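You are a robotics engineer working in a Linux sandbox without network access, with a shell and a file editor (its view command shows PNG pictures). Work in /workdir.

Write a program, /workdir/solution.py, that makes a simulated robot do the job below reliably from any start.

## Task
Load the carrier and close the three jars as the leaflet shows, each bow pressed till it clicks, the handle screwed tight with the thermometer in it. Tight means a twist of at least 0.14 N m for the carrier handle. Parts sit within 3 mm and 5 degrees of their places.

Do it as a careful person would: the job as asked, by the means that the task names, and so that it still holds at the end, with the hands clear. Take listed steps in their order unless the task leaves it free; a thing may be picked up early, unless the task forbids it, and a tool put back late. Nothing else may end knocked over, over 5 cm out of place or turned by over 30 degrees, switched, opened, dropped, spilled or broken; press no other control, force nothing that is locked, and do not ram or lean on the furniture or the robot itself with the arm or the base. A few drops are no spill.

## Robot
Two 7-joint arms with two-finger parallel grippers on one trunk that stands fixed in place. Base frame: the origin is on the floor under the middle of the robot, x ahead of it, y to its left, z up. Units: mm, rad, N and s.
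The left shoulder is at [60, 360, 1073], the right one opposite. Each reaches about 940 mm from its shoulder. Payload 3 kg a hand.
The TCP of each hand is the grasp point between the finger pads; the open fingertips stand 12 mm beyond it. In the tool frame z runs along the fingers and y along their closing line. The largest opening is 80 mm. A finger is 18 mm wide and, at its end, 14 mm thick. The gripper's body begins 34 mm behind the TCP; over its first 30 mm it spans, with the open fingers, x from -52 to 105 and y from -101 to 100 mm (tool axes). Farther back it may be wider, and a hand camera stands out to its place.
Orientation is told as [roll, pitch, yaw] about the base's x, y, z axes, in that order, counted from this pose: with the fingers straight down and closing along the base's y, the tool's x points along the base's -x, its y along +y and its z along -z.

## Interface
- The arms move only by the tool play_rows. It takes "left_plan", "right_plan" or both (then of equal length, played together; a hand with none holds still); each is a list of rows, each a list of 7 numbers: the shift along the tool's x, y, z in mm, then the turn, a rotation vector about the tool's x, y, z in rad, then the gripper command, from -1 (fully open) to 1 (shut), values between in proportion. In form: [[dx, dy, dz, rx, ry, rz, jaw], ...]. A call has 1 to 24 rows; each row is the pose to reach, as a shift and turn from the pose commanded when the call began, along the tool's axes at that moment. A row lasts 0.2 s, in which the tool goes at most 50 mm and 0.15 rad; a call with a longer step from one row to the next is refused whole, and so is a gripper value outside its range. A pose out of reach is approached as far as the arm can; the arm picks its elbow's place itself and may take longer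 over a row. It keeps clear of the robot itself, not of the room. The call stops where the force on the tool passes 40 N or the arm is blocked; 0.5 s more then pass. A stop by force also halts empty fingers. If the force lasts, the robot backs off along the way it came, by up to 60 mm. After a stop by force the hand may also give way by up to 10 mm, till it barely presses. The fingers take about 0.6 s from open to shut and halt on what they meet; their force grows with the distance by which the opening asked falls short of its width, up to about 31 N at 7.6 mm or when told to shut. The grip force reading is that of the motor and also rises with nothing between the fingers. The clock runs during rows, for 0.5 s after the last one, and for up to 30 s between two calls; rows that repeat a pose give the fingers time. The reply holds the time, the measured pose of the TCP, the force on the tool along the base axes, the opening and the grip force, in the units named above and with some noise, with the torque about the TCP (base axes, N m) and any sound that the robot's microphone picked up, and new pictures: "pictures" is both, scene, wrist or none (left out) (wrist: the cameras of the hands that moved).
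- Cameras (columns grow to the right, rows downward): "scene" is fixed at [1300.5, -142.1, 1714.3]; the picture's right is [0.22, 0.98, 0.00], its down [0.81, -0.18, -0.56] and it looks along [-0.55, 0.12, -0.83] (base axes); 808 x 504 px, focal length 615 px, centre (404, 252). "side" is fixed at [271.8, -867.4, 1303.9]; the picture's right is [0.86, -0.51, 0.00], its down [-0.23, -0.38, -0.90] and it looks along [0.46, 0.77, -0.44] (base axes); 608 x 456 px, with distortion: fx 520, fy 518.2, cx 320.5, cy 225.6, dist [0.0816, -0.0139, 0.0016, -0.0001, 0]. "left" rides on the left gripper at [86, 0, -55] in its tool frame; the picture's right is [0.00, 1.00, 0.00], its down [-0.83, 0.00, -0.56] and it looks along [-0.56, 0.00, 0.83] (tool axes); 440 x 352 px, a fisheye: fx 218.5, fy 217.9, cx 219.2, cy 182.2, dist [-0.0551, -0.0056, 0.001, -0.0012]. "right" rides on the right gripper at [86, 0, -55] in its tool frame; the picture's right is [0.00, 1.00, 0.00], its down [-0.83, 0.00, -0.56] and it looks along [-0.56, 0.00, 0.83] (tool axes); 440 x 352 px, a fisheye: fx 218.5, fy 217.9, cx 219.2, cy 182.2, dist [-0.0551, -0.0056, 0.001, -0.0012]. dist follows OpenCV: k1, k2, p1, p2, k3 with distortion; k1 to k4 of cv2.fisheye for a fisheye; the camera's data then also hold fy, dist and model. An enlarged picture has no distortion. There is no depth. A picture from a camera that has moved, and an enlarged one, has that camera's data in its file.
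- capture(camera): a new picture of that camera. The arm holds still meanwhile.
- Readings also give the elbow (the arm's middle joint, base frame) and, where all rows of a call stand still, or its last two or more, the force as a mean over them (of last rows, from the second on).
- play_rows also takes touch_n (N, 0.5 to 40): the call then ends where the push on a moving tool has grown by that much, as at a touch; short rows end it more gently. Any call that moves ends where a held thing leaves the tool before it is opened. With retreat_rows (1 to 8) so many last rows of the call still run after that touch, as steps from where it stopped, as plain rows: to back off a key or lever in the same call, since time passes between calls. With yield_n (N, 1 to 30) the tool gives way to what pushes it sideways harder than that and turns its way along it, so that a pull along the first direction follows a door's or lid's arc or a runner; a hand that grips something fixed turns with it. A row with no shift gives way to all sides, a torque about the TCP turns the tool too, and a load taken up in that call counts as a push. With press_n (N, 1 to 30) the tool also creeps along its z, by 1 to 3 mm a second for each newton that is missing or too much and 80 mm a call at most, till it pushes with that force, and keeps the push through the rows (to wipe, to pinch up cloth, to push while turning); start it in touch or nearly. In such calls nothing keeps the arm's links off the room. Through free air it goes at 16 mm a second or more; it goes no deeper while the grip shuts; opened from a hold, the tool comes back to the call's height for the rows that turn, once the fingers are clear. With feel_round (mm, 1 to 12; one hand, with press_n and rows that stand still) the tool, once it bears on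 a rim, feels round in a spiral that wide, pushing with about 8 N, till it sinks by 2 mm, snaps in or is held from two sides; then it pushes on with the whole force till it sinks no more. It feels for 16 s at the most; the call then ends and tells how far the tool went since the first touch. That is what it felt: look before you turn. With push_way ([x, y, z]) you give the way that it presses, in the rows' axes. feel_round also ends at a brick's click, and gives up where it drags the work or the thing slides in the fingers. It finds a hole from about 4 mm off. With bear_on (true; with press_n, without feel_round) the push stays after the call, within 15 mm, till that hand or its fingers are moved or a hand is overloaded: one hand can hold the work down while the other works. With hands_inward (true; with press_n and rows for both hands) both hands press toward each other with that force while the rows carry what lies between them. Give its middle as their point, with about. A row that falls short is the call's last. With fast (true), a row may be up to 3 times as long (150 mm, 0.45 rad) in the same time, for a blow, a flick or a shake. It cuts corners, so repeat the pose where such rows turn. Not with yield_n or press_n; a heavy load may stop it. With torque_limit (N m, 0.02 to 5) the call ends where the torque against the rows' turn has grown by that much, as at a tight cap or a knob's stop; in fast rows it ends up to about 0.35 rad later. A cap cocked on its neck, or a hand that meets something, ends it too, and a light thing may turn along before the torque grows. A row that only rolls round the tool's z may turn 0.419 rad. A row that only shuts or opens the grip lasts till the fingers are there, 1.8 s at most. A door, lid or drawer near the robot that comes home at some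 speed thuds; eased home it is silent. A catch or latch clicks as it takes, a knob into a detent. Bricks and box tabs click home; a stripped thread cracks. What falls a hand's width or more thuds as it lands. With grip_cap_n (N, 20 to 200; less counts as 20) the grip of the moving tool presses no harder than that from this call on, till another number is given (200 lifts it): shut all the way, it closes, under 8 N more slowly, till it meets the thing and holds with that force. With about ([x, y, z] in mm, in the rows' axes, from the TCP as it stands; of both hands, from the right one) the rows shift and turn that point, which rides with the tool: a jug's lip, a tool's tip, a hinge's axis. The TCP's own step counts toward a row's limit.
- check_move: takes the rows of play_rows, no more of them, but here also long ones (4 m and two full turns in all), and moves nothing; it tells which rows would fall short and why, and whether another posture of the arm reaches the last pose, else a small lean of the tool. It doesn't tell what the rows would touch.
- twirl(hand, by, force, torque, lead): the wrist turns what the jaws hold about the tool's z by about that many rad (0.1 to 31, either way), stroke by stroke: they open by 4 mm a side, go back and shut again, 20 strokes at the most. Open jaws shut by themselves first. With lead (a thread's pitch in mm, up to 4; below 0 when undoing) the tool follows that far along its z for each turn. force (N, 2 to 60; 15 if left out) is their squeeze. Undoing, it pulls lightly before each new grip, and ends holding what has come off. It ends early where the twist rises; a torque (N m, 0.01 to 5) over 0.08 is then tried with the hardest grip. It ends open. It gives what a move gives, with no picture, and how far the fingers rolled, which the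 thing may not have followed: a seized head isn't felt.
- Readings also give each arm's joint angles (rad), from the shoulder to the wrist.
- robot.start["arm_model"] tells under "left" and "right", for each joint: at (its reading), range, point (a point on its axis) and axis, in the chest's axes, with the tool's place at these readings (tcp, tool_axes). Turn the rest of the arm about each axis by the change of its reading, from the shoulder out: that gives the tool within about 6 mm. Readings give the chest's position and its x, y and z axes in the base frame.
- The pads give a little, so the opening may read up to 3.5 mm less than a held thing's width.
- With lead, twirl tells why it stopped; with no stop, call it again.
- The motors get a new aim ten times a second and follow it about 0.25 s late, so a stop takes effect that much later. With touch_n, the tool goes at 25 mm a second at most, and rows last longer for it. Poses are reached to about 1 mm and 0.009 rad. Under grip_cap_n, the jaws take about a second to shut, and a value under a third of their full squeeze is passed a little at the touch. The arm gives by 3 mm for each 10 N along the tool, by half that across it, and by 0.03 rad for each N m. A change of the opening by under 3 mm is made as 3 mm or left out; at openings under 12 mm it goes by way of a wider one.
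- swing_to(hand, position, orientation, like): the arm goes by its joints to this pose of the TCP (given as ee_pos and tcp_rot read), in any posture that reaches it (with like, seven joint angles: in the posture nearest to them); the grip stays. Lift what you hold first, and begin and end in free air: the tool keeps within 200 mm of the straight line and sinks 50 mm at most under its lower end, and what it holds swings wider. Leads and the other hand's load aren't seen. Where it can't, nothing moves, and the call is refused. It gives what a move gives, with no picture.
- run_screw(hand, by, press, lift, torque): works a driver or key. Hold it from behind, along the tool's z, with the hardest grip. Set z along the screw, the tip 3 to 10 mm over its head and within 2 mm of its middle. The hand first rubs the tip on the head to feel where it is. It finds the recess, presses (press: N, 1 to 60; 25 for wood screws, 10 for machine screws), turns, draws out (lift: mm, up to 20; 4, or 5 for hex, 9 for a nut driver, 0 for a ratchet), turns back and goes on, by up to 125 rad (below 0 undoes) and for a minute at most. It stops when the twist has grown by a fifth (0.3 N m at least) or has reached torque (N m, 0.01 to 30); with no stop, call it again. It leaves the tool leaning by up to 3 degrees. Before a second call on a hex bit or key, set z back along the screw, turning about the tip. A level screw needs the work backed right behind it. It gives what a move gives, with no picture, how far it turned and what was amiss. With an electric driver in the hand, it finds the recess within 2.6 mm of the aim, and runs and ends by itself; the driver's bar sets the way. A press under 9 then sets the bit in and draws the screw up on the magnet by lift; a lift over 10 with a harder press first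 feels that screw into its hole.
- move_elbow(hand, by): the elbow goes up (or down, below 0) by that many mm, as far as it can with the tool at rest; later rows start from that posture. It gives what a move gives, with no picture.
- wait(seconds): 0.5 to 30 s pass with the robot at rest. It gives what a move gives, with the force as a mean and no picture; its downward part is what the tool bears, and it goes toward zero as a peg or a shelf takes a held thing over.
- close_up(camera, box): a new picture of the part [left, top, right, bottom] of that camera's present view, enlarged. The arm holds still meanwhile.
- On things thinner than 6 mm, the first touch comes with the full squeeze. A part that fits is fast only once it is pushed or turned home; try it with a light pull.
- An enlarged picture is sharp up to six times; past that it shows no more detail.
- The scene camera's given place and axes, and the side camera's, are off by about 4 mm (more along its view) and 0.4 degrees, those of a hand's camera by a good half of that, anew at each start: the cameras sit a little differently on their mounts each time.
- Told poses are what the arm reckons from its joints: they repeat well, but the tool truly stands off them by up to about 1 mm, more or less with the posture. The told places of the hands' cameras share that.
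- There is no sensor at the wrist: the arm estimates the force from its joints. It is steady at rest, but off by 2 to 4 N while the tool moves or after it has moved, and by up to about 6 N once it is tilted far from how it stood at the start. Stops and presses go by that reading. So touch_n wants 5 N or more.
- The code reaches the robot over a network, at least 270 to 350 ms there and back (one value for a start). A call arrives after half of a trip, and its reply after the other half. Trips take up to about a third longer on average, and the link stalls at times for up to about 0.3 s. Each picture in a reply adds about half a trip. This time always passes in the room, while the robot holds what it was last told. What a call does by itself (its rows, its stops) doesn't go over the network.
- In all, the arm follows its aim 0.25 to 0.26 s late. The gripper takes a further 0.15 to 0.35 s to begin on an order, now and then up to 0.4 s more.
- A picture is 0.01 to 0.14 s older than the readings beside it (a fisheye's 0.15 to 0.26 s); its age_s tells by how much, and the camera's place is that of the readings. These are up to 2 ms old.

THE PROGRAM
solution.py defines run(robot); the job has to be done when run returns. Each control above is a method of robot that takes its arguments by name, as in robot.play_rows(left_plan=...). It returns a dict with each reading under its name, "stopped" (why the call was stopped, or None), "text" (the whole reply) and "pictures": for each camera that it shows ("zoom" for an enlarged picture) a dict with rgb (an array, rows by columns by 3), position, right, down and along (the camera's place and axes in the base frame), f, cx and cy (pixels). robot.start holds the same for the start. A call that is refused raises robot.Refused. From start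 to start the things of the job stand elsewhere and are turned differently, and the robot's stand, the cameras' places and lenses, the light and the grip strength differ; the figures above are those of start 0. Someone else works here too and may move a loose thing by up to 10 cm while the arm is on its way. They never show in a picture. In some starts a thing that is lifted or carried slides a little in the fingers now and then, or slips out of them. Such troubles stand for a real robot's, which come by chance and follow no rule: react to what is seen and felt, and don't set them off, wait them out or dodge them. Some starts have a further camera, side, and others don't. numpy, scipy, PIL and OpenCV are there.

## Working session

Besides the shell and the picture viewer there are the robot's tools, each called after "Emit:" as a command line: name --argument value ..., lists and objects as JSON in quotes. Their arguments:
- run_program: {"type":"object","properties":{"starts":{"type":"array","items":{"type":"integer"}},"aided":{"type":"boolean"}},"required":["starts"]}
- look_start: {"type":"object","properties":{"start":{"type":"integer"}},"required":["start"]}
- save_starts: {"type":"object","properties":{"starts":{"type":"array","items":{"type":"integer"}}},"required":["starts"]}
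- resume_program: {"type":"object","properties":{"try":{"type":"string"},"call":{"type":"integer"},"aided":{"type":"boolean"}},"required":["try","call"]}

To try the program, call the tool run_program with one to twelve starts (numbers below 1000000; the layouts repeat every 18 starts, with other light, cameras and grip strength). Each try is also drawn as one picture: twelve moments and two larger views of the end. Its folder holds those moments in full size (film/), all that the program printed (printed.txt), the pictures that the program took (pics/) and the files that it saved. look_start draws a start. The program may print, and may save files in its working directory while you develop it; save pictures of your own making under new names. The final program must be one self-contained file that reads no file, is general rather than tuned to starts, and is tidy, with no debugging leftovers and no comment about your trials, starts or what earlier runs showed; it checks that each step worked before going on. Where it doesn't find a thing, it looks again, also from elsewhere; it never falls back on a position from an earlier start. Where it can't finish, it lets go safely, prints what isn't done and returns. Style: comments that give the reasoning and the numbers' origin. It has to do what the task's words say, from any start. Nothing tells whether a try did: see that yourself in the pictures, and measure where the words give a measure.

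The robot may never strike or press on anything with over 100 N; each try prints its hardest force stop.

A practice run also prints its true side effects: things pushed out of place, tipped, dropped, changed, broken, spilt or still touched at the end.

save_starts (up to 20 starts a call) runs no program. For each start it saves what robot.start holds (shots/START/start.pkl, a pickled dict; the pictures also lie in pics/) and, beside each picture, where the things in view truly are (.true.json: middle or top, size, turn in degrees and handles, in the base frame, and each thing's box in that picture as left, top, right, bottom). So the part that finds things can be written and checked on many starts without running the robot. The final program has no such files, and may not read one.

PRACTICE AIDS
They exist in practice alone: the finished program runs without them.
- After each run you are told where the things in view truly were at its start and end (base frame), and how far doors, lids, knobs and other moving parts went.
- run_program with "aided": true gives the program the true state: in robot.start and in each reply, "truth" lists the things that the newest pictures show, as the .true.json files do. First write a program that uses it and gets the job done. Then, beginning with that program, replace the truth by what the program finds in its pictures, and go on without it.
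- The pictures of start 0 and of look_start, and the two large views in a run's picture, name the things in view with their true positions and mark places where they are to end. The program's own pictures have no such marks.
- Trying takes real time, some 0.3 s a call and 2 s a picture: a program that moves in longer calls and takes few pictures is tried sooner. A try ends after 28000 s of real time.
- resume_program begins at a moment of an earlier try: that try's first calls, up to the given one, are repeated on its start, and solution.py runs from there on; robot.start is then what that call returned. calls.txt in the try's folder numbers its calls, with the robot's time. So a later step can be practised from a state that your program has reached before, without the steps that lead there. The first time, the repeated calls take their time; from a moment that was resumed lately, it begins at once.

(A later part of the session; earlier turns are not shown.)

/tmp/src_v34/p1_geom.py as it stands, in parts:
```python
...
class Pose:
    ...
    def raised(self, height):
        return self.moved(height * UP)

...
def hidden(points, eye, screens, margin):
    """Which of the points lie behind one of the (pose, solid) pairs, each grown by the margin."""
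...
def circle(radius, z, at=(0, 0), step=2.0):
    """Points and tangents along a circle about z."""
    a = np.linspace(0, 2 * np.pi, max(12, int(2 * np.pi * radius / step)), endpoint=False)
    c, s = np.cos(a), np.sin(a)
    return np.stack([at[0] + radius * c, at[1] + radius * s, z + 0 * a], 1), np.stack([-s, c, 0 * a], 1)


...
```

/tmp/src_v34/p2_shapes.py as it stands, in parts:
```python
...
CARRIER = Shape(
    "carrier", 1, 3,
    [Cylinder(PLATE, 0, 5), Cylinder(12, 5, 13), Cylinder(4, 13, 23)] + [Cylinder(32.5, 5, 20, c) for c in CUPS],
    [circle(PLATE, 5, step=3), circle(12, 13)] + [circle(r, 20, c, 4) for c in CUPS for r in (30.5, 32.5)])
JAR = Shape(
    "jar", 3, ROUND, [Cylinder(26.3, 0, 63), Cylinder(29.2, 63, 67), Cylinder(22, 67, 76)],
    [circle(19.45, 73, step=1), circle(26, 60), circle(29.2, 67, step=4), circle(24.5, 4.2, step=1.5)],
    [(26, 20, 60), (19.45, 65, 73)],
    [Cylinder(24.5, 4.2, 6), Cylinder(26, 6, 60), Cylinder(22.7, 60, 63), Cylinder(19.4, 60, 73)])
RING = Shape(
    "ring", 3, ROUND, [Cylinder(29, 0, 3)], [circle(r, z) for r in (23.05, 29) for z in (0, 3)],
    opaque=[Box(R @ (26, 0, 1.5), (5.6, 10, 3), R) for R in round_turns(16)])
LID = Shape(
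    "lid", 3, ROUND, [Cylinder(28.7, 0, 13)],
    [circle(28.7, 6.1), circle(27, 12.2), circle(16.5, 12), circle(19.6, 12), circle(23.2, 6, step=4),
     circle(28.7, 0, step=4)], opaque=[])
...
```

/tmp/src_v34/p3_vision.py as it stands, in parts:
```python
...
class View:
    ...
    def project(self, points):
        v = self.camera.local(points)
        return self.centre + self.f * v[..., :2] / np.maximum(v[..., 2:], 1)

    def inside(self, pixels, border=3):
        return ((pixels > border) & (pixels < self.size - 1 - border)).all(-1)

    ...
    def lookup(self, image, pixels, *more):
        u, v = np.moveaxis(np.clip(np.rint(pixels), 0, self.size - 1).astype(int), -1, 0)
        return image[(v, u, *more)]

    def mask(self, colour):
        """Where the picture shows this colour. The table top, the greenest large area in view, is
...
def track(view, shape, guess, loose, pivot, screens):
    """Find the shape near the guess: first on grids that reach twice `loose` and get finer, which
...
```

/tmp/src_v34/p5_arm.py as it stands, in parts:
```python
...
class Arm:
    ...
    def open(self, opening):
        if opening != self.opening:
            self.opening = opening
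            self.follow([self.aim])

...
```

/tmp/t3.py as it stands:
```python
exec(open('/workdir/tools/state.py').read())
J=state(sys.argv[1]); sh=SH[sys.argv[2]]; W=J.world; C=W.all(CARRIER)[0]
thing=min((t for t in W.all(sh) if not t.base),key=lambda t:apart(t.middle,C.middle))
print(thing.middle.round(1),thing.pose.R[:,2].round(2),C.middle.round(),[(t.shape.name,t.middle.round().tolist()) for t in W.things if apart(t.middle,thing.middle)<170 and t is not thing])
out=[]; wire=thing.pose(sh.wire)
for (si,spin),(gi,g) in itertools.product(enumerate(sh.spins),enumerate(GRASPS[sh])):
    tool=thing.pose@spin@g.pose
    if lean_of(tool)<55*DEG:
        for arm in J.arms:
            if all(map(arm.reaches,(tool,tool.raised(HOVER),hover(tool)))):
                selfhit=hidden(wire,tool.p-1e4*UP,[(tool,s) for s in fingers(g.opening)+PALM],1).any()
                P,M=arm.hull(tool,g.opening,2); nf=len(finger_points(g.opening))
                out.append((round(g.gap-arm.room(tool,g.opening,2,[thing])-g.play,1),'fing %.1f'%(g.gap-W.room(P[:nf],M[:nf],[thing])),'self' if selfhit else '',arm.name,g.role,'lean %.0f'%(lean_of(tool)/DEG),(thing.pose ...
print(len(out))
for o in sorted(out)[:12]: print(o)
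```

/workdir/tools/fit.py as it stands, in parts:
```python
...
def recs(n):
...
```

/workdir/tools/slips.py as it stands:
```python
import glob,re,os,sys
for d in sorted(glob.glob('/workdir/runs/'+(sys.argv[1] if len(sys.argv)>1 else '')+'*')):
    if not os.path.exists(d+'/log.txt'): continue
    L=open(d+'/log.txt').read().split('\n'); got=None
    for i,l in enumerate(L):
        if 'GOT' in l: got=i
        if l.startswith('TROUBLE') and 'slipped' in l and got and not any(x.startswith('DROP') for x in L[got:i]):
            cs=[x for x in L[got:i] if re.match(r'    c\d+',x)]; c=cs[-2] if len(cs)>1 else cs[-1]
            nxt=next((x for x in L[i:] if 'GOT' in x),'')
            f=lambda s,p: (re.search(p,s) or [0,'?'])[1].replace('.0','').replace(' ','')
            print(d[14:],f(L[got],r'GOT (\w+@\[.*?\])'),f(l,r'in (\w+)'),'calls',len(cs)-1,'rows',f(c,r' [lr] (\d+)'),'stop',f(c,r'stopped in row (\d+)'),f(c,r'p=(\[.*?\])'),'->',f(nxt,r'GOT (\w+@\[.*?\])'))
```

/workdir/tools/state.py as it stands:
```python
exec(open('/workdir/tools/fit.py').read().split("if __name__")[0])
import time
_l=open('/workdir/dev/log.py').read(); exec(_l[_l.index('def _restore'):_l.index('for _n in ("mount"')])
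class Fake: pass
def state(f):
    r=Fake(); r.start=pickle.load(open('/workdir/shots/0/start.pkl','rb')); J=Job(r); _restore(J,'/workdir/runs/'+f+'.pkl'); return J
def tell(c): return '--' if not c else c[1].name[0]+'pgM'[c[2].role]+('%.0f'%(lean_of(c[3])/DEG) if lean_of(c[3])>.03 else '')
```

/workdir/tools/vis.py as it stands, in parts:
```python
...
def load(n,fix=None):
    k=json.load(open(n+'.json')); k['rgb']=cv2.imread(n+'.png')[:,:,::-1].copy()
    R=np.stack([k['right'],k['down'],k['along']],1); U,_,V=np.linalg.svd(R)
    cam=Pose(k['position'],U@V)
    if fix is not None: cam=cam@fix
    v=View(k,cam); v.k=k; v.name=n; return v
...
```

```bash
cd /workdir && python3 tools/slips.py 035; for s in 39 40; do echo == $s; sed -n '/^screw/,/pick thermo/p' runs/035_start$s/log.txt | grep -v " carrier loose" | cut -c1-250 | sed 's/J=\[[^]]*\]//' | head -34; done
```

```text
035_start31 lid@[919,373,748] put_aside calls 1 rows 4 stop 4 [906.7,372.6,834.1] -> lid@[928,376,747]
035_start33 ring@[603,-279,759] put_on calls 1 rows 16 stop 12 [608.3,-109.9,849.8] -> ring@[693,-283,759]
035_start34 bow@[585,365,746] hand_over calls 1 rows 20 stop 9 [591.9,348.2,877.7] -> bow@[793,404,746]
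035_start37 ring@[805,-158,759] put_on calls 3 rows 2 stop ? [705.3,43.8,841.4] -> lid@[681,334,747]
035_start37 handle@[658,-332,763] put_on calls 12 rows 17 stop 4 [680.1,301.6,962.3] -> handle@[662,288,755]
035_start37 handle@[662,288,755] hand_over calls 1 rows 20 stop 4 [662,293.3,850.2] -> handle@[622,282,754]
035_start40 lid@[631,333,747] put_on calls 1 rows 20 stop 4 [630.6,332.8,841.3] -> lid@[633,335,747]
035_start40 handle@[725,-362,759] hand_over calls 2 rows 18 stop 18 [680.2,260.3,876.8] -> handle@[657,291,754]
035_start41 bow@[739,472,746] hand_over calls 1 rows 20 stop 20 [694.5,332,877.7] -> bow@[647,351,746]
== 39
screw left handle
    c436 t=887 l twirl {'hand': 'left', 'by': 12, 'force': 25, 'torque': 0.2, 'lead': 1.25} p=[691.3, 14.9, 880.6] r=[-0.0, -0.0, 142.0] F=[-0.9, 0.7, -0.8] Tz=-0.11 w=47.3   fingers rolled: 12.008 | strokes: 5
    c437 t=940 l twirl {'hand': 'left', 'by': 12, 'force': 25, 'torque': 0.2, 'lead': 1.25} p=[690.3, 14.9, 878.3] r=[-0.0, 0.0, 174.0] F=[-0.4, 0.9, -0.2] Tz=-0.1 w=47.3   fingers rolled: 12.008 | strokes: 5
    c438 t=964 l twirl {'hand': 'left', 'by': 12, 'force': 25, 'torque': 0.2, 'lead': 1.25} p=[690.1, 14.9, 878.4] r=[0.0, 0.0, -67.0] F=[-1.9, -0.1, -0.5] Tz=-0.05 w=47.3  STOP the twist at the wrist rose to the torque asked for fi
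    c439 t=966 l 1  p=[690.1, 14.9, 878.4] r=[0.0, 0.0, -67.0] F=[-1.9, -0.1, -0.5] Tz=-0.06 w=50.3   
    c440 t=968 l 3  p=[689.7, 15.2, 917.8] r=[0.0, 0.0, -67.0] F=[-0.6, -0.4, -1.0] Tz=0.04 w=50.3   
    c442 t=970 l 4  p=[692.0, 14.7, 905.2] r=[-0.0, -0.0, -77.0] F=[-1.4, 0.5, -1.1] Tz=0.03 w=50.3   
    c443 t=972 l 6 {'touch_n': 8} p=[692.1, 14.7, 875.7] r=[0.0, -0.0, -77.0] F=[-2.2, -0.1, 1.1] Tz=0.09 w=50.3   
tighten left 
    c444 t=974 l 1  p=[691.7, 14.4, 876.1] r=[-0.0, -0.0, -77.0] F=[-1.9, 0.1, 1.2] Tz=0.09 w=31.3   
    c445 t=982 l 20 {'press_n': 10, 'torque_limit': 0.4} p=[689.7, 10.2, 875.9] r=[0.0, -0.0, -111.0] F=[-8.5, -3.7, 10.8] Tz=-0.02 w=30.3   
    c446 t=984 l 1  p=[689.6, 10.1, 875.9] r=[0.0, -0.0, -111.0] F=[-0.7, 1.0, 0.1] Tz=-0.13 w=50.3   
check left handle@[692.0, 15.0, 818.0] 
    c447 t=985 l 3  p=[691.8, 14.5, 929.9] r=[0.0, -0.0, -111.0] F=[-0.6, 0.4, -2.2] Tz=-0.06 w=50.3   
  v105 handle loose=[1.5, 1.5, 1.0, 1.0, 1.0, 0.0] m=0.66/1.0 at=[693.0, 15.1, 818.9] d=[1.2, 0.4, 0.7] rot=[-0.2, 0.1, 0.0] 0.2s
  v105 handle loose=[4.0, 4.0, 4.0, 6.0, 6.0, 0.0] m=0.72/1.0 at=[693.2, 15.6, 820.0] d=[1.4, 0.9, 1.7] rot=[-0.3, 0.2, 0.0] 1.6s
TROUBLE in check after c449: the handle doesn't sit right
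recover 
visit handle@[693.0, 15.0, 819.0]
    c450 t=992 l 12  p=[665.1, 30.5, 937.8] r=[0.0, 0.0, -28.0] F=[0.0, -1.9, -0.9] Tz=-0.18 w=50.3   
  v107 handle loose=[4.0, 4.0, 1.5, 4.0, 4.0, 0.0] m=0.73/1.0 at=[692.3, 15.5, 819.0] d=[-0.7, 0.4, 1.0] rot=[-0.0, -0.2, -0.0] 0.7s
  v107 handle loose=[4.0, 4.0, 4.0, 6.0, 6.0, 0.0] m=0.73/1.0 at=[691.9, 15.7, 819.8] d=[-1.1, 0.6, 0.9] rot=[0.0, -0.4, 0.0] 1.5s
  v107 handle loose=[4.0, 4.0, 1.5, 4.0, 4.0, 0.0] m=0.73/1.0 at=[692.3, 15.5, 819.1] d=[0.3, -0.2, 1.1] rot=[-0.0, -0.2, 0.0] 0.7s
line_up left handle@[692.0, 15.0, 819.0]
pick handle@[692.0, 15.0, 819.0]
    c453 t=998 l 2  p=[691.2, 15.7, 975.9] r=[0.0, 0.0, -31.0] F=[-0.1, 0.7, -0.4] Tz=-0.09 w=50.3   
  v109 handle loose=[4.0, 4.0, 1.5, 4.0, 4.0, 0.0] m=0.58/1.0 at=[692.7, 15.4, 819.6] d=[0.4, -0.1, 1.5] rot=[0.1, -0.1, -0.0] 0.7s
  v109 handle loose=[4.0, 4.0, 4.0, 6.0, 6.0, 0.0] m=0.64/1.0 at=[692.1, 15.8, 821.6] d=[-0.2, 0.3, 2.5] rot=[-0.0, -0.1, 0.0] 1.6s
  v109 handle loose=[4.0, 4.0, 1.5, 4.0, 4.0, 0.0] m=0.59/1.0 at=[692.7, 15.4, 819.6] d=[0.6, -0.4, 1.6] rot=[0.1, -0.1, -0.0] 0.7s
    c455 t=1003 l 2  p=[692.8, 15.1, 907.1] r=[0.0, -0.0, -32.0] F=[-0.9, -0.4, 0.3] Tz=-0.12 w=50.3   
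    c456 t=1004 l 2 {'touch_n': 8} p=[692.9, 15.7, 889.3] r=[0.0, 0.0, -32.0] F=[-0.8, 0.3, -0.3] Tz=-0.05 w=50.3   
    c457 t=1006 l 4 {'touch_n': 8} p=[693.0, 15.6, 877.0] r=[0.0, 0.0, -32.0] F=[-0.3, 0.3, 2.1] Tz=-0.12 w=50.3   
  v110 handle loose=[2.0, 2.0, 1.5, 2.0, 2.0, 0.0] m=0.65/1.0 at=[692.2, 15.3, 819.4] d=[-0.5, -0.1, -0.3] rot=[-0.2, -0.3, -0.0] 0.5s
    c459 t=1009 l 1  p=[692.9, 15.2, 877.4] r=[0.0, 0.0, -32.0] F=[-0.4, -0.5, 1.6] Tz=-0.17 w=31.3   
== 40
screw right handle
    c479 t=1043 r twirl {'hand': 'right', 'by': 12, 'force': 25, 'torque': 0.2, 'lead': 1.25} p=[692.3, 7.5, 879.7] r=[-1.0, 0.0, -71.0] F=[-1.3, 2.1, 0.4] Tz=0.17 w=48.6   fingers rolled: 12.008 | strokes: 5
    c480 t=1096 r twirl {'hand': 'right', 'by': 12, 'force': 25, 'torque': 0.2, 'lead': 1.25} p=[691.9, 8.3, 877.5] r=[-0.0, 1.0, -39.0] F=[0.5, 1.8, 1.6] Tz=0.01 w=48.6   fingers rolled: 12.008 | strokes: 5
    c481 t=1120 r twirl {'hand': 'right', 'by': 12, 'force': 25, 'torque': 0.2, 'lead': 1.25} p=[692.9, 7.2, 877.2] r=[0.0, -1.0, 125.0] F=[0.1, 1.6, 1.4] Tz=0.13 w=49.4  STOP the twist at the wrist rose to the torque asked for fing
    c482 t=1122 r 1  p=[693.0, 7.2, 877.3] r=[0.0, -1.0, 125.0] F=[0.0, 1.6, 1.3] Tz=0.14 w=49.4   
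    c483 t=1123 r 3  p=[692.9, 6.1, 916.7] r=[0.0, -1.0, 125.0] F=[0.0, 2.0, 0.7] Tz=0.01 w=49.4   
    c485 t=1127 r 9  p=[694.3, 6.8, 905.5] r=[0.0, 0.0, 77.0] F=[0.1, 1.9, 1.1] Tz=0.13 w=49.4   
    c486 t=1129 r 6 {'touch_n': 8} p=[693.5, 6.5, 875.7] r=[0.0, 0.0, 77.0] F=[-0.2, 1.1, 1.6] Tz=0.15 w=49.4   
tighten right 
    c487 t=1131 r 1  p=[693.2, 6.7, 876.1] r=[0.0, 0.0, 77.0] F=[-0.3, 2.0, 1.6] Tz=0.18 w=31.7   
    c488 t=1135 r 20 {'press_n': 10, 'torque_limit': 0.4} p=[694.5, 6.9, 875.8] r=[0.0, -0.0, 59.0] F=[0.6, 2.4, 1.9] Tz=0.02 w=30.4  STOP stopped in row 12 (right hand): the torque grew by the amount asked; the commanded pose is no
    c489 t=1137 r 1  p=[694.4, 6.9, 875.7] r=[0.0, -0.0, 59.0] F=[0.6, 2.0, 1.3] Tz=0.04 w=50.2   
check right handle@[694.0, 7.0, 818.0] 
    c490 t=1138 r 3  p=[694.4, 6.1, 935.3] r=[0.0, -0.0, 59.0] F=[-0.3, 1.0, -0.7] Tz=0.08 w=50.2   
  v113 handle loose=[1.5, 1.5, 1.0, 1.0, 1.0, 0.0] m=0.66/1.0 at=[695.5, 7.1, 818.9] d=[2.0, 0.5, 0.6] rot=[-0.1, 0.1, 0.0] 0.2s
  v113 handle loose=[4.0, 4.0, 4.0, 6.0, 6.0, 0.0] m=0.62/1.0 at=[695.5, 6.9, 819.8] d=[2.0, 0.3, 1.5] rot=[0.1, 0.0, -0.0] 1.6s
    c493 t=1144 l move_elbow {'hand': 'left', 'by': 300} p=[620.6, 538.9, 999.6] r=[0.0, 0.0, -90.0] F=[0.4, 0.5, -0.4] Tz=-0.08 w=42.4   left hand out of reach, approached as far as the arm can: row 1
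pick thermometer@[759.0, -289.0, 769.0]
```

```bash
cd /workdir && sed -n '/^visit ring/,/^pick lid/p' runs/035_start37/log.txt | cut -c1-170 | grep "^    c"; ls runs/035_start37/s02[0-4]*.pkl; RAW=1 python3 tools/fit.py 4 035_start37/v067 035_start37/v069:1; cat > /tmp/t4.py <<'E'
exec(open('/workdir/tools/state.py').read())
import collections
real=collections.defaultdict(list); fake=collections.defaultdict(list)
nxt={JAR:(RING,67),RING:(LID,3)}
for f in sorted(glob.glob('/workdir/runs/03[05]_*/v*.pkl')):
    R=recs(f[:-4]); r=R[0]
    if r['stage'][-1:]==['check'] and r['shape'] is not CARRIER:
        real[r['shape'].name].append(max(x['match'] for x in R))
        if r['shape'] in nxt:
            sh,dz=nxt[r['shape']]; v=load(f[:-4]); G=r['guess'].raised(dz); sc=r['screens']+[(r['guess'],s) for s in r['shape'].solids]
            fake[sh.name].append(track(v,sh,G,(1.5,1.5,1,1,1,0),sh.middle,sc).match)
for k,v in real.items(): print('real',k,len(v),np.round(np.sort(v)[:8],2),np.median(v).round(2))
for k,v in fake.items(): print('fake',k,len(v),np.round(np.sort(v)[-8:],2),np.median(v).round(2))
E
python3 /tmp/t4.py
```

```text
    c216 t=477 r 15  p=[620.2, -539.8, 999.5] r=[0.0, 0.0, 90.0] F=[1.5, 2.8, 1.4] Tz=0.02 w=19.9 J=[0.2, 0.6, -1.8]  
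    c217 t=480 l 13  p=[702.0, 44.5, 934.6] r=[0.0, 0.0, -26.0] F=[0.3, 2.0, -0.3] Tz=0.17 w=75.6 J=[0.8, 0.6, 0.3]  
    c220 t=484 l 1  p=[702.2, 44.3, 934.6] r=[0.0, 0.0, -26.0] F=[-0.2, 1.8, 0.3] Tz=0.23 w=75.6 J=[0.8, 0.6, 0.3]  
    c221 t=486 l 5  p=[732.0, 39.2, 839.7] r=[-0.0, 0.0, -9.0] F=[0.7, 1.4, 1.1] Tz=0.04 w=75.6 J=[1.0, 0.5, 0.5]  
    c222 t=488 l 6 {'touch_n': 8} p=[732.3, 39.6, 816.6] r=[-0.0, 0.0, -9.0] F=[0.8, 0.7, 0.2] Tz=0.29 w=75.6 J=[1.0, 0.5, 0.5]  
    c223 t=490 l 1  p=[732.1, 39.1, 817.1] r=[-0.0, 0.0, -10.0] F=[0.9, -0.1, 0.7] Tz=0.39 w=57.4 J=[1.0, 0.5, 0.5]  
    c224 t=492 l 1  p=[732.0, 39.3, 816.6] r=[-0.0, 0.0, -10.0] F=[0.6, 0.3, 0.0] Tz=0.34 w=78.4 J=[1.0, 0.5, 0.5]  
    c225 t=493 l 3  p=[732.1, 39.5, 876.8] r=[-0.0, 0.0, -10.0] F=[0.5, 2.0, -0.9] Tz=0.13 w=78.4 J=[0.9, 0.5, 0.5]  
runs/035_start37/s0215.pkl
runs/035_start37/s0227.pkl
runs/035_start37/s0235.pkl
runs/035_start37/s0246.pkl
real jar 68 [0.74 0.74 0.76 0.76 0.77 0.77 0.78 0.78] 0.82
real ring 67 [0.58 0.77 0.8  0.8  0.84 0.86 0.88 0.88] 0.95
real lid 65 [0.71 0.71 0.74 0.74 0.75 0.75 0.75 0.76] 0.83
real bow 61 [0.79 0.83 0.85 0.86 0.86 0.86 0.88 0.88] 0.92
real handle 20 [0.61 0.62 0.63 0.65 0.65 0.66 0.66 0.68] 0.69
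real thermometer 19 [0.89 0.9  0.92 0.92 0.92 0.92 0.92 0.92] 0.92
fake ring 68 [0.51 0.53 0.54 0.57 0.61 0.61 0.65 0.66] 0.41
fake lid 67 [0.4  0.4  0.4  0.4  0.41 0.42 0.42 0.42] 0.37
```

View /tmp/m.png

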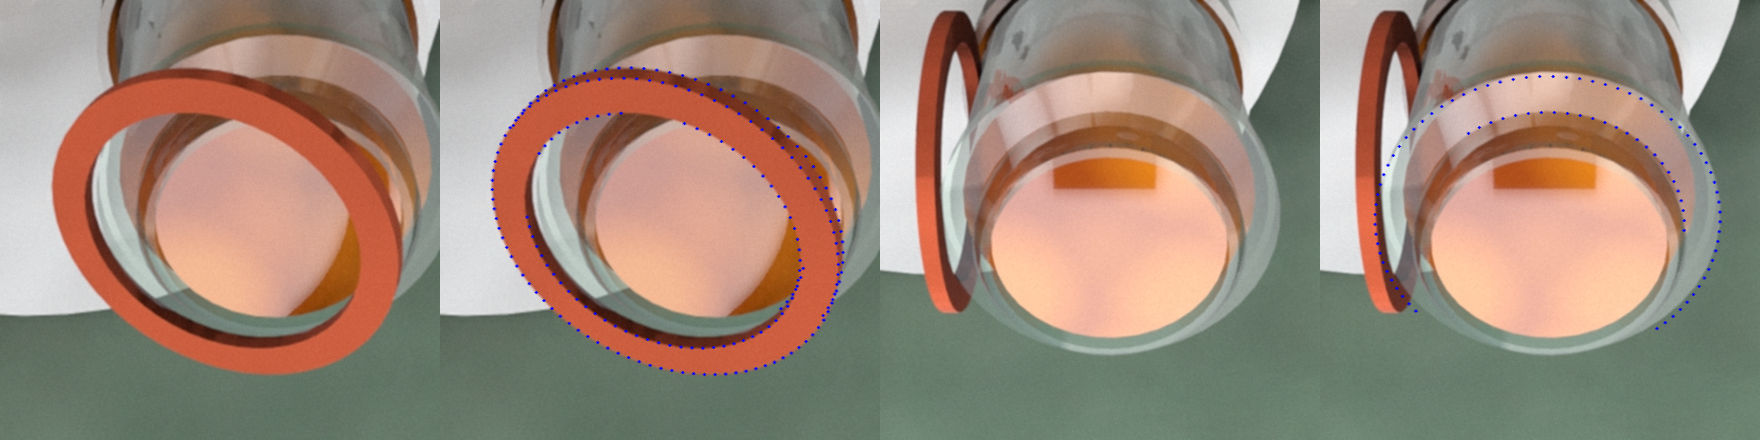

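```bash
cd /workdir && cat > /tmp/t5.py <<'E'
exec(open('/workdir/tools/state.py').read())
import collections
out=collections.defaultdict(list)
def share(v,P,sc):
    pts=P(circle(26,1.5)[0]); pts=pts[~hidden(pts,v.camera.p,sc,1.0)]; px=v.project(pts); px=px[v.inside(px)]
    return (v.lookup(v.mask('rubber'),px)>0).mean() if len(px) else -1
for f in sorted(glob.glob('/workdir/runs/03[0-5]_*/v*.pkl')):
    R=recs(f[:-4]); r=max(R,key=lambda r:r['match'])
    if r['shape'] is RING and r['match']>.3:
        out[r['stage'][-1] if r['stage'] else ''].append((round(share(load(f[:-4]),r['fit'],r['screens']),2),round(r['match'],2),f[14:-4]))
    if r['shape'] is JAR and r['stage'][-1:]==['check']:
        G=r['fit'].raised(67); out['bare'].append((-round(share(load(f[:-4]),G,r['screens']+[(r['fit'],s) for s in JAR.solids]),2),0,f[14:-4]))
for k,v in out.items(): print(k,len(v),[(float(a),b,c) for a,b,c in sorted(v)[:7]])
E
timeout 550 python3 /tmp/t5.py; python3 /tmp/t3.py 035_start37/s0215 ring | head -5
```

```text
bare 135 [(-0.32, 0, '031_start4/v136'), (-0.23, 0, '031_start2/v073'), (-0.23, 0, '033_start3/v047'), (-0.21, 0, '033_start2/v037'), (-0.17, 0, '031_start10/v046'), (-0.15, 0, '030_start18/v034'), (-0.15, 0, '035_start33/v038')]
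pick 388 [(-1.0, 0.48, '032_start0/v158'), (-1.0, 0.5, '032_start0/v155'), (-1.0, 0.84, '032_start0/v083'), (-1.0, 0.84, '032_start0/v086'), (-1.0, 0.84, '032_start0/v104'), (-1.0, 0.84, '032_start0/v116'), (-1.0, 0.84, '032_start0/v122')]
sight_held 117 [(0.95, 0.81, '035_start40/v054'), (0.95, 0.83, '031_start3/v066'), (0.97, 0.8, '031_start2/v090'), (0.97, 0.81, '031_start13/v054'), (0.97, 0.84, '030_start28/v053'), (0.97, 0.84, '031_start7/v142'), (0.97, 0.85, '035_start36/v039')]
check 119 [(-1.0, 0.58, '035_start37/v069'), (-1.0, 0.95, '033_start5/v049'), (0.0, 0.84, '035_start31/v040'), (0.0, 0.93, '030_start20/v052'), (0.0, 0.94, '030_start25/v042'), (0.0, 0.94, '031_start13/v055'), (0.0, 0.94, '033_start7/v059')]
 12 [(1.0, 0.89, '031_start6/v074'), (1.0, 0.94, '033_start2/v101'), (1.0, 0.95, '033_start2/v089'), (1.0, 0.95, '033_start2/v095'), (1.0, 0.95, '033_start2/v104'), (1.0, 0.96, '033_start2/v092'), (1.0, 0.96, '033_start2/v098')]
[731.   30.2 817.5] [-0.09 -0.33  0.94] [693.  -1. 752.] [('carrier', [693.0, -1.0, 752.0]), ('ring', [710.0, -55.0, 814.0]), ('ring', [638.0, 11.0, 814.0]), ('jar', [710.0, -55.0, 783.0]), ('jar', [731.0, 40.0, 783.0]), ('jar', [638.0, 11.0, 783.0])]
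709
(np.float64(1.1), 'fing 2.6', '', 'left', 2, 'lean 20', [712.0, 47.0, 821.0], [-0.94, 0.34, 0.03])
(np.float64(1.1), 'fing 2.6', '', 'left', 2, 'lean 20', [712.0, 47.0, 821.0], [0.94, -0.34, -0.03])
(np.float64(1.1), 'fing 2.6', '', 'left', 2, 'lean 20', [757.0, 31.0, 820.0], [-0.94, 0.33, 0.02])
```

```bash
cd /workdir && wc -l src/* && cat tools/build.sh && cat dev/log.py
```

```text
  165 src/p1_geom.py
  185 src/p2_shapes.py
  219 src/p3_vision.py
  141 src/p4_world.py
  262 src/p5_arm.py
  121 src/p6_grasps.py
  329 src/p7_job.py
  356 src/p8_steps.py
 1778 total
#!/bin/bash
cd /workdir; if [ "$1" = final ]; then cat src/p*.py > solution.py; else cat src/p*.py dev/log.py "$@" > solution.py; fi; python3 -m py_compile solution.py && wc -l solution.py


# ======== development log
import json, pickle, time as _time, traceback
_LOG = open("log.txt", "w"); _N = [0, 0]; _LINK = [None]
def log(*a): print(*a, file=_LOG, flush=True)
def _r(v, n=1): return np.round(np.asarray(v, float), n).tolist()
_call = Link.call
def _logged_call(self, name, **kw):
    _LINK[0] = self
    r = _call(self, name, **kw); _N[0] += 1
    if name != "close_up":
        h = kw.get("hand") or ("left" if "left_plan" in kw else "right"); plan = kw.get(h + "_plan")
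        extra = [l for l in r["text"].split("\n") if not l.startswith(("left_", "right_", "time", "chest", "left joints", "right joints", "stopped", "truth"))]
        log(f"    c{_N[0]} t={r['time']:.0f} {h[0]} {name if not plan else len(plan)} {({k: v for k, v in kw.items() if 'plan' not in k}) or ''} p={_r(r[h + '_ee_pos'])} r={_r(np.array(r[h + '_tcp_rot']) / DEG, 0)} F={_r(r[h + '_wrist_force'])} Tz={r[h + '_torque'][2]} w={r[h + '_gripper_width']} J={_r(np.array(r[h + '_joint angles'])[[1, 2, 6]])}", ("STOP " + r["stopped"][:110]) if r["stopped"] else "", " | ".join(extra)[:200])
    return r
Link.call = _logged_call
_vinit = View.__init__
def _view_init(self, picture, camera):
    _vinit(self, picture, camera); _N[1] += 1; self.n = _N[1]; self.raw = picture["rgb"]
    cv2.imwrite(f"v{self.n:03d}.png", picture["rgb"][:, :, ::-1])
    json.dump(dict(f=picture["f"], cx=picture["cx"], cy=picture["cy"], position=camera.p.tolist(), right=camera.R[:, 0].tolist(), down=camera.R[:, 1].tolist(), along=camera.R[:, 2].tolist()), open(f"v{self.n:03d}.json", "w"))
View.__init__ = _view_init
_track = track
def track(view, shape, guess, loose, pivot, screens):
    t0 = _time.process_time(); fit = _track(view, shape, guess, loose, pivot, screens)
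    log(f"  v{view.n:03d} {shape.name} loose={_r(loose)} m={fit.match:.2f}/{fit.shown:.1f} at={_r(fit.pose(shape.middle))} d={_r(fit.pose(shape.middle) - guess(shape.middle))} rot={_r(turn_of(fit.pose.R @ guess.R.T) / DEG)} {_time.process_time() - t0:.1f}s")
    flat = lambda P: (P.p, P.R)
    pickle.dump(dict(shape=shape.name, guess=flat(guess), loose=loose, pivot=pivot, fit=flat(fit.pose), match=fit.match, stage=_STAGE[:], screens=[(flat(p), type(s).__name__, flat(s.pose), s.half) for p, s in screens]), open(f"v{view.n:03d}.pkl", "ab"))
    return fit
_STAGE = []
def _say(a):
    if isinstance(a, Arm): return a.name
    if isinstance(a, Thing): return f"{a.shape.name}@{_r(a.middle, 0)}"
    if isinstance(a, (Seat,)): return a.shape.name
    if isinstance(a, Shape): return a.name
    if isinstance(a, list): return ",".join(_say(x) for x in a).strip(",")
    return ""
def _wrap(cls, name, after=None):
    f = getattr(cls, name)
    def g(self, *a, **k):
        log(f"{name} " + " ".join(_say(x) for x in a)); _STAGE.append(name)
        try: r = f(self, *a, **k)
        except Trouble as t:
            if not getattr(t, "told", 0): log(f"TROUBLE in {name} after c{_N[0]}: {t}"); t.told = 1
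            raise
        finally: _STAGE.pop()
        if after: after(self, r, *a)
        return r
    setattr(cls, name, g)
for _n in "explore lose recover make_room put_aside hand_over put_on insert press_bow screw tighten line_up check stand_down sight_held visit".split(): _wrap(Job, _n)
_wrap(Job, "calibrate", lambda s, r, arm: log("  lens", _r(arm.lens.p), _r(turn_of(arm.lens.R) / DEG, 2)))
_wrap(Job, "pick", lambda s, arm, *a: arm and log(f"  GOT {_say(arm.load)} {arm.name} role={arm.grasp.role} spot={_r(arm.grasp.spot)} lean={lean_of(arm.pose) / DEG:.0f} w={arm.reading('gripper_width')} in tool {_r(arm.load.offset(arm.grasp.spot))}"))
_wrap(Job, "fetch_carrier", lambda s, r, *a: log("  lane", s.lane and _r(s.lane, 0)))
_wrap(World, "find_part", lambda s, r, v, sh, w: log("  things", f"v{v[-1].n} ways={len(w)}", " ".join(_say(t) + f"/{np.arccos(np.clip(t.pose.R[2, 2], -1, 1)) / DEG:.0f}" for t in s.all(sh) if not t.base)))
def _dump(J):
    T = J.world.things + [t for t in J.world.astray if t not in J.world.things]; flat = lambda P: (P.p, P.R)
    ref = lambda b: None if b is None else b.name if isinstance(b, Arm) else T.index(b)
    gi = lambda g: g and next((s.name, G.index(g)) for s, G in GRASPS.items() if g in G)
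    pickle.dump(dict(things=[(t.shape.name, ref(t.base), flat(t.offset)) for t in T], top=J.world.top, lane=J.lane, astray=[ref(t) for t in J.world.astray],
        seats=[(ref(s.thing), s.fastened) for s in J.seats], arms=[(flat(a.aim), a.opening, flat(a.lens), ref(a.load), gi(a.grasp), a.tries) for a in J.arms],
        model=J.link.readings["arm_model"]), open(f"s{_N[0]:04d}.pkl", "wb"))
def _restore(J, file):
    d = pickle.load(open(file, "rb")); SH = {s.name: s for s in (*LYING, LEAFLET)}
    T = J.world.things = [Thing(SH[n], Pose(*o)) for n, _, o in d["things"]]
    ref = lambda b: None if b is None else J.arms[b == "right"] if isinstance(b, str) else T[b]
    for t, (_, b, _) in zip(T, d["things"]): t.base = ref(b)
    J.world.top, J.lane, J.world.astray = d["top"], d["lane"], [ref(t) for t in d["astray"]]
    for s, (t, sec) in zip(J.seats, d["seats"]): s.thing, s.fastened = ref(t), sec
    for a, (aim, op, lens, load, g, tries) in zip(J.arms, d["arms"]):
        a.aim, a.opening, a.lens, a.load, a.grasp, a.tries = Pose(*aim), op, Pose(*lens), ref(load), g and GRASPS[SH[g[0]]][g[1]], tries
    return d
for _n in ("mount", "recover"):
    def _g(self, *a, _f=getattr(Job, _n)):
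        _dump(self); return _f(self, *a)
    setattr(Job, _n, _g)
RESUME = None; UNTIL = None
_jobrun = Job.run
def _resumed(self):
    if not RESUME:
        for arm in self.arms: arm.park()
        self.persist(lambda: self.explore() or True)
    else:
        _restore(self, RESUME); _N[0] = int(RESUME[-8:-4])
        if self.world.astray: self.persist(lambda: self.recover() or True)
    for seat in self.seats[:UNTIL]:
        self.persist(lambda: self.mount(seat))
Job.run = _resumed
_run = run
def run(robot):
    if RESUME: robot.start.setdefault("arm_model", pickle.load(open(RESUME, "rb"))["model"])
    try: _run(robot)
    except Exception:
        log(traceback.format_exc()); print(traceback.format_exc()[-600:])
    log("END", _N)
```

```bash
cd /workdir && cat src/p8_steps.py
```

```text
# ---------------------------------------------------------------- the job


class Job(Cell):
    def __init__(self, robot):
        super().__init__(robot)
        self.seats = seats()

    def run(self):
        for arm in self.arms:
            arm.park()
        self.persist(lambda: self.explore() or True)
        for seat in self.seats:
            self.persist(lambda: self.mount(seat))

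    def persist(self, step):
        """Repeat the step till it tells that it is through, and start anew from a safe state after each trouble."""
        troubles, shaken = 0, False
        for _ in range(40):
            try:
                if shaken:
                    self.recover()
                    shaken = False
                if step():
                    return
            except Trouble as trouble:
                troubles, shaken = troubles + 1, True
                print(f"again: {trouble}")
                if troubles == 8:
                    break
        raise Trouble("a step fails again and again")

    def recover(self):
        """Get both hands up from the table, and look for what has gone astray."""
        for arm in self.arms:
            arm.travel(arm.aim)
        self.find_strays()

    def holder(self):
        return next((arm for arm in self.arms if arm.load), None)

    # -- taking and putting down

    def pick(self, things, allowed=lambda arm, tool: True):
        """Grip the one of these things that is easiest to take. Gives the arm, or None if it only got nearer."""
        choices = [(choice, thing) for thing in things if (choice := self.choose(thing, allowed))]
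        if not choices:
            thing = things[0]
            if self.sight_lying(self.visit(thing), thing) and not self.choose(thing, allowed):
                self.make_room(thing, allowed)
            return None
        (_, arm, grasp, tool), thing = min(choices, key=lambda c: c[0][0])
        self.use(arm).travel(hover(tool))
        arm.open(grasp.opening)
        choice = self.sight_lying(arm, thing) and self.choose(thing, allowed)
        if not choice or choice[1] is not arm:
            return None
        _, _, grasp, tool = choice
        arm.open(grasp.opening)
        arm.travel(tool)
        try:
            # Quickly while only the fingers are among the things, and slowly for the last 12 mm.
            touched = arm.feel(tool.raised(12), 8, 10) or arm.feel(tool, 8, 3)
            if touched and arm.pose.p[2] > tool.p[2] + 2.5:
                raise Trouble(f"the {arm.name} hand met something over the {thing.shape.name}")
            self.centre_on(arm, thing)
            arm.grip(thing, grasp)
        except Trouble:
            self.failed.append(tool)
            raise
        return arm

    def centre_on(self, arm, thing):
        """A last look before the grip, as someone may have moved the thing while the hand came down.
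        From so near less of its outline matches, but at an empty place under 0.3 does."""
        fit = self.gaze(arm, thing)[1](thing.pose, np.minimum(at_rest(thing.shape, thing.pose), 2))
        shift = (fit.pose(thing.pose.local(arm.aim.p)) - arm.aim.p) * (1, 1, 0)
        if fit.match < 0.35 or np.linalg.norm(shift) > 4:
            self.world.refute(thing)
            raise Trouble(f"the {thing.shape.name} isn't between the fingers")
        if fit.match >= MATCH:
            thing.put(fit.pose, None)
            if np.linalg.norm(shift) > 1.5:
                arm.feel(arm.aim.moved(shift), 8, 2)

    def make_room(self, thing, allowed):
        """Take away a loose thing that is in the hand's way."""
        known = self.world.things
        near = sorted((other for other in known if other.shape in GRASPS and other.shape is not CARRIER
                       and other is not thing and not other.base), key=lambda other: apart(other.middle, thing.middle))[:4]
        for others in (list(some) for count in (1, 2, 4) for some in itertools.combinations(near, count)):
            self.world.things = [other for other in known if other not in others]
            helps = self.choose(thing, allowed)
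            self.world.things = known
            if helps and any(map(self.choose, others)):
                arm = self.pick(others)
                return arm and self.put_aside(arm)
        raise Trouble(f"there is no way to take the {thing.shape.name}")

    def put_aside(self, arm):
        arm.travel(arm.aim)
        thing, tool = arm.load, self.resting_pose(arm)
        arm.travel(tool)
        if not arm.feel(tool.raised(12), 8, 10):
            arm.feel(tool, 6, 2)
        arm.release()
        arm.travel(arm.aim)
        if not self.world.rests(thing, thing.pose):
            self.lose(thing)

    def hand_over(self, giver):
        taker, thing = self.other(giver), giver.load
        giver.travel(self.meeting(giver))
        grasp, tool = self.taking(taker, thing.pose, thing.shape)
        taker.open(grasp.opening)
        taker.travel(tool @ Pose((0, 0, -60)))
        try:
            self.sight_held(taker, thing)
            grasp, tool = self.taking(taker, thing.pose, thing.shape)
            taker.settle(tool @ Pose((0, 0, -25)))
            if taker.feel(tool, 8, 4):
                raise Trouble(f"the {taker.name} hand met something at the handover")
            taker.grip(thing, grasp)
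            giver.release(opening=min(80, giver.grasp.opening + 10))
        finally:
            spare = giver if taker.load else taker
            spare.withdraw()
            spare.park()

    # -- the carrier

    def handy(self, carrier_pose, spare):
        """Whether both arms reach all cups with upright hands (795 mm from a shoulder), with so much to spare."""
        return all(apart(cup, arm.shoulder) < 795 - spare for cup in carrier_pose(CUPS) for arm in self.arms)

    def fetch_carrier(self, carrier):
        """Take the next step towards sliding the carrier to where both arms can work on it."""
        start = carrier.pose.p
        options = []
        goals = grid(np.arange(600.0, 760, 10), np.arange(-120.0, 121, 10), [start[2]])
        others = [thing for thing in self.world.things if thing is not carrier and not thing.base]
        for goal in goals[self.world.inland(goals) > PLATE + 25]:
            if self.handy(Pose(goal, carrier.pose.R), 15):
                gaps = [(from_stretch(thing.skin, start, goal).min(), thing) for thing in others]
                blockers = [thing for gap, thing in gaps if gap < LANE and thing.shape in GRASPS]
                squeeze = max([PLATE + 15 - gap for gap, thing in gaps if thing.shape not in GRASPS] + [0])
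                options.append((apart(start, goal) + 100 * len(blockers) + 100 * squeeze, goal, blockers))
        if not options:
            raise Trouble("there is no place for the carrier that both arms reach")
        _, goal, blockers = min(options, key=lambda option: option[0])
        self.lane = (start, goal)

        def can_slide(arm, tool):
            way = arm.way(tool, tool.moved(goal - start), 15)
            moving = [thing for thing in self.world.things if carrier in (thing, thing.base)]
            return arm.reaches(way[-1]) and all(arm.room(pose, 20, 8, moving) > 1 for pose in way)

        if blockers:
            self.pick(blockers)
        elif arm := self.pick([carrier], can_slide):
            try:
                arm.feel(arm.aim.moved((goal - carrier.pose.p) * (1, 1, 0)), 15, 5)
            finally:
                arm.release()
                carrier.put(Pose((*carrier.pose.p[:2], TABLE), turn(heading(carrier.pose.R[:, 0]) * UP)), None)
            arm.travel(self.lookout(arm, carrier.middle, 0))
            self.sight_carrier(arm)

    # -- the leaflet's steps

    def mount(self, seat):
        """Take the next step towards filling this seat; tells whether it is filled."""
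        if seat.thing:
            return True
        arm, carrier = self.holder(), self.the(CARRIER)
        # The carrier is slid by an empty cup, so that has to be done before the last jar goes in.
        if seat.shape is JAR and not self.handy(carrier.pose, 5):
            return self.put_aside(arm) if arm else self.fetch_carrier(carrier)
        self.lane = None
        if not arm:
            for idle in self.arms:
                idle.straighten()
            self.take_next(seat.shape)
        elif arm.load.shape is HANDLE and np.linalg.norm(arm.load.pose.p - carrier.pose(seat.pose.p)) < 9:
            self.screw(arm, seat)
        elif arm.grasp.role == MOVE or arm.load.shape is not seat.shape or arm.tries == 2:
            self.put_aside(arm)
        elif arm.grasp.role == GIVE:
            self.hand_over(arm)
        else:
            self.put_on(arm, seat)
        return False

    def take_next(self, shape):
        """Pick up a part of this kind. One that lies on the carrier comes first, unless it sits right after all."""
        things = self.loose(shape)
        for thing in things:
            if apart(thing.middle, self.the(CARRIER).middle) < PLATE:
                arm = self.visit(thing)
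                if self.sight_lying(arm, thing) and not self.sits(arm, thing) and not self.line_up(arm, thing):
                    self.pick([thing])
                return
        self.pick(things)

    def line_up(self, arm, thing):
        """A ring that has caught on a jar's neck is as wide as the flange under it: a pinch across both,
        from the side to which it hangs, lines it up, and it drops. Tells whether this was such a ring."""
        for seat in self.seats:
            seated = self.the(CARRIER).pose @ seat.pose
            if thing.shape is seat.shape is RING and np.linalg.norm(thing.pose.p - seated.p) < 12:
                hangs = heading(thing.pose((0, 0, 26)) - seated.p)
                tool = min((Pose(seated.p + 4 * UP, turn((hangs + side * np.pi / 2) * UP) @ DOWN) for side in (-1, 1)),
                           key=lambda tool: abs(arm.twist(tool)))
                arm.open(78)
                arm.travel(tool)
                if not arm.feel(tool, 8, 4):
                    arm.open(0)
                    arm.open(78)
                self.check(arm, thing, seated)
                return True
        return False

    def put_on(self, arm, seat):
        thing, carrier = arm.load, self.the(CARRIER)
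        arm.tries, seat.fastened = arm.tries + 1, False
        place = seat.pose @ self.placing(arm, carrier.pose @ seat.pose)

        def goal():
            return carrier.pose @ place @ thing.offset.inv()

        arm.travel(goal().raised(seat.entry + 20))
        self.sight_carrier(arm)
        self.sight_held(arm, thing)
        tool = goal()
        if not arm.reaches(tool):
            raise Trouble("the carrier has moved out of reach")
        arm.glide(tool.raised(max(arm.aim.p[2] - tool.p[2], seat.entry + 20)))
        if arm.feel(tool.raised(seat.entry + 8), 8, 10):
            raise Trouble(f"the {thing.shape.name} met something over its place")
        arm.settle(tool.raised(seat.entry + 4))
        if seat.shape is HANDLE:
            return self.insert(arm, tool.raised(THREAD), seat.entry - THREAD)
        if seat.shape is RING:
            self.drop_ring(arm, tool)
        elif seat.shape is BOW:
            self.press_bow(arm, tool)
            seat.fastened = True
        else:
            self.insert(arm, tool, seat.entry)
        arm.release(opening=12 if seat.shape is RING else None)
        self.check(arm, thing, carrier.pose @ place)

    def insert(self, arm, tool, entry):
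        """Lower the load till it bears on something. If that is the rim of its hole, feel round for the hole."""
        rim = tool.p[2] + min(entry / 2, 7)
        arm.feel(tool.raised(-5), 6, 2)
        if arm.pose.p[2] > rim:
            arm.follow([arm.aim] * 3, press_n=8, feel_round=4)
            arm.glide(arm.aim.raised(0.5))
            arm.feel(arm.aim.raised(tool.p[2] - 5 - arm.aim.p[2]), 6, 2)
        if arm.pose.p[2] > rim:
            raise Trouble(f"the {arm.load.shape.name} doesn't go in")

    def drop_ring(self, arm, tool):
        """The finger inside the ring can't pass the jar's mouth, so the ring is let go just over it."""
        arm.settle(tool.raised(0.8 - arm.room(tool, arm.span(), 2, [arm.load])))

    def press_bow(self, arm, tool):
        """Press in steps till the hooks click under the jar's flange; a catch takes 25 N at the most."""
        arm.feel(tool, 6, 2)
        for _ in range(16):
            if "snap" in self.link.readings["text"]:
                break
            if arm.reading("wrist_force")[2] > 32:
                raise Trouble("the bow doesn't click")
            arm.follow([arm.aim.raised(-1.5)])
        else:
            raise Trouble("the bow doesn't click")
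        arm.follow([arm.aim.raised(arm.pose.p[2] - arm.aim.p[2])])      # the arm has given way: unload it

    def screw(self, arm, seat):
        """Run the handle down its thread (1.25 mm a turn), then tighten it."""
        handle, grasp = arm.load, arm.grasp
        try:
            for _ in range(4):
                reply = self.link.call("twirl", hand=arm.name, by=12, force=25, torque=0.2, lead=1.25)
                arm.aim, arm.opening = arm.pose, round(arm.reading("gripper_width"))
                if reply["stopped"]:
                    break
        finally:
            arm.release()       # or the next rise would lift the carrier
        # The strokes may have dragged the carrier a little, and left the wrist anywhere in its range.
        arm.travel(arm.aim.raised(40))
        seated = self.sight_carrier(arm).pose @ seat.pose
        handle.put(seated, None)
        tool = min((seated @ spin @ grasp.pose for spin in HANDLE.spins), key=lambda tool: abs(arm.twist(tool)))
        arm.travel(tool)
        if arm.feel(tool, 8, 5):
            raise Trouble("the hand met something over the handle")
        seat.fastened = self.tighten(arm, grasp)
        self.check(arm, handle, seated)

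    def tighten(self, arm, grasp):
        """One stroke, with a push that keeps the carrier from turning along. Tells whether the twist stood clear of
        both the 0.14 N m asked for and the reading's noise (0.1): it stopped the stroke, or showed on letting go."""
        try:
            arm.open(0)
            stopped = arm.follow([arm.aim @ Pose(R=turn(0.03 * k * UP)) for k in range(1, 21)], press_n=10, torque_limit=0.4)
            twist, held = arm.reading("torque")[2], abs(arm.reading("gripper_width") - grasp.width) < 3.5
        finally:
            arm.open(grasp.opening)
        return held and (stopped or twist - arm.reading("torque")[2] > 0.3)

    def check(self, arm, thing, seated):
        arm.travel(arm.aim.raised(60))
        thing.put(seated, None)
        if not (self.sight(arm, thing, (1.5, 1.5, 1, 1, 1, 2), ANYHOW) and self.sits(arm, thing)):
            raise Trouble(f"the {thing.shape.name} doesn't sit right")

    def sits(self, arm, thing):
        """Count the part, just sighted, as mounted if it sits within the 3 mm and 5 degrees asked for,
        less the pictures' own error. A part that has fallen into another empty seat will do there."""
        shape, carrier = thing.shape, self.sight_carrier(arm)
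        for seat in self.seats:
            if seat.shape is shape and not seat.thing and (seat.fastened or shape not in (BOW, HANDLE)):
                seated = carrier.pose @ seat.pose
                miss = max(np.linalg.norm(thing.middle - seated(shape.middle)) / 2.5, shape.askew(thing.pose, seated) / (4 * DEG))
                # Pulling at a fastened part would lift what it holds, so that stays even if it is a little off.
                if miss < (3 if seat.fastened else 1):
                    if miss > 1.2:
                        print(f"not right: the {shape.name} is fastened, but sits off its place")
                    seat.thing = thing
                    thing.put(seated, carrier)
                    return True
        return False

    def stand_down(self):
        """Put down what is still held, and take the hands away."""
        for step in (self.recover, lambda: self.holder() and self.put_aside(self.holder()), *(arm.park for arm in self.arms)):
            try:
                step()
            except Trouble as trouble:
                print(f"while letting go: {trouble}")


def run(robot):
    job = Job(robot)
    try:
        job.run()
    except Trouble as trouble:
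        print(f"stopped: {trouble}")
    job.stand_down()
    undone = [seat.shape.name for seat in job.seats if not seat.thing]
    print("not done: " + ", ".join(undone) if undone else "done")
```

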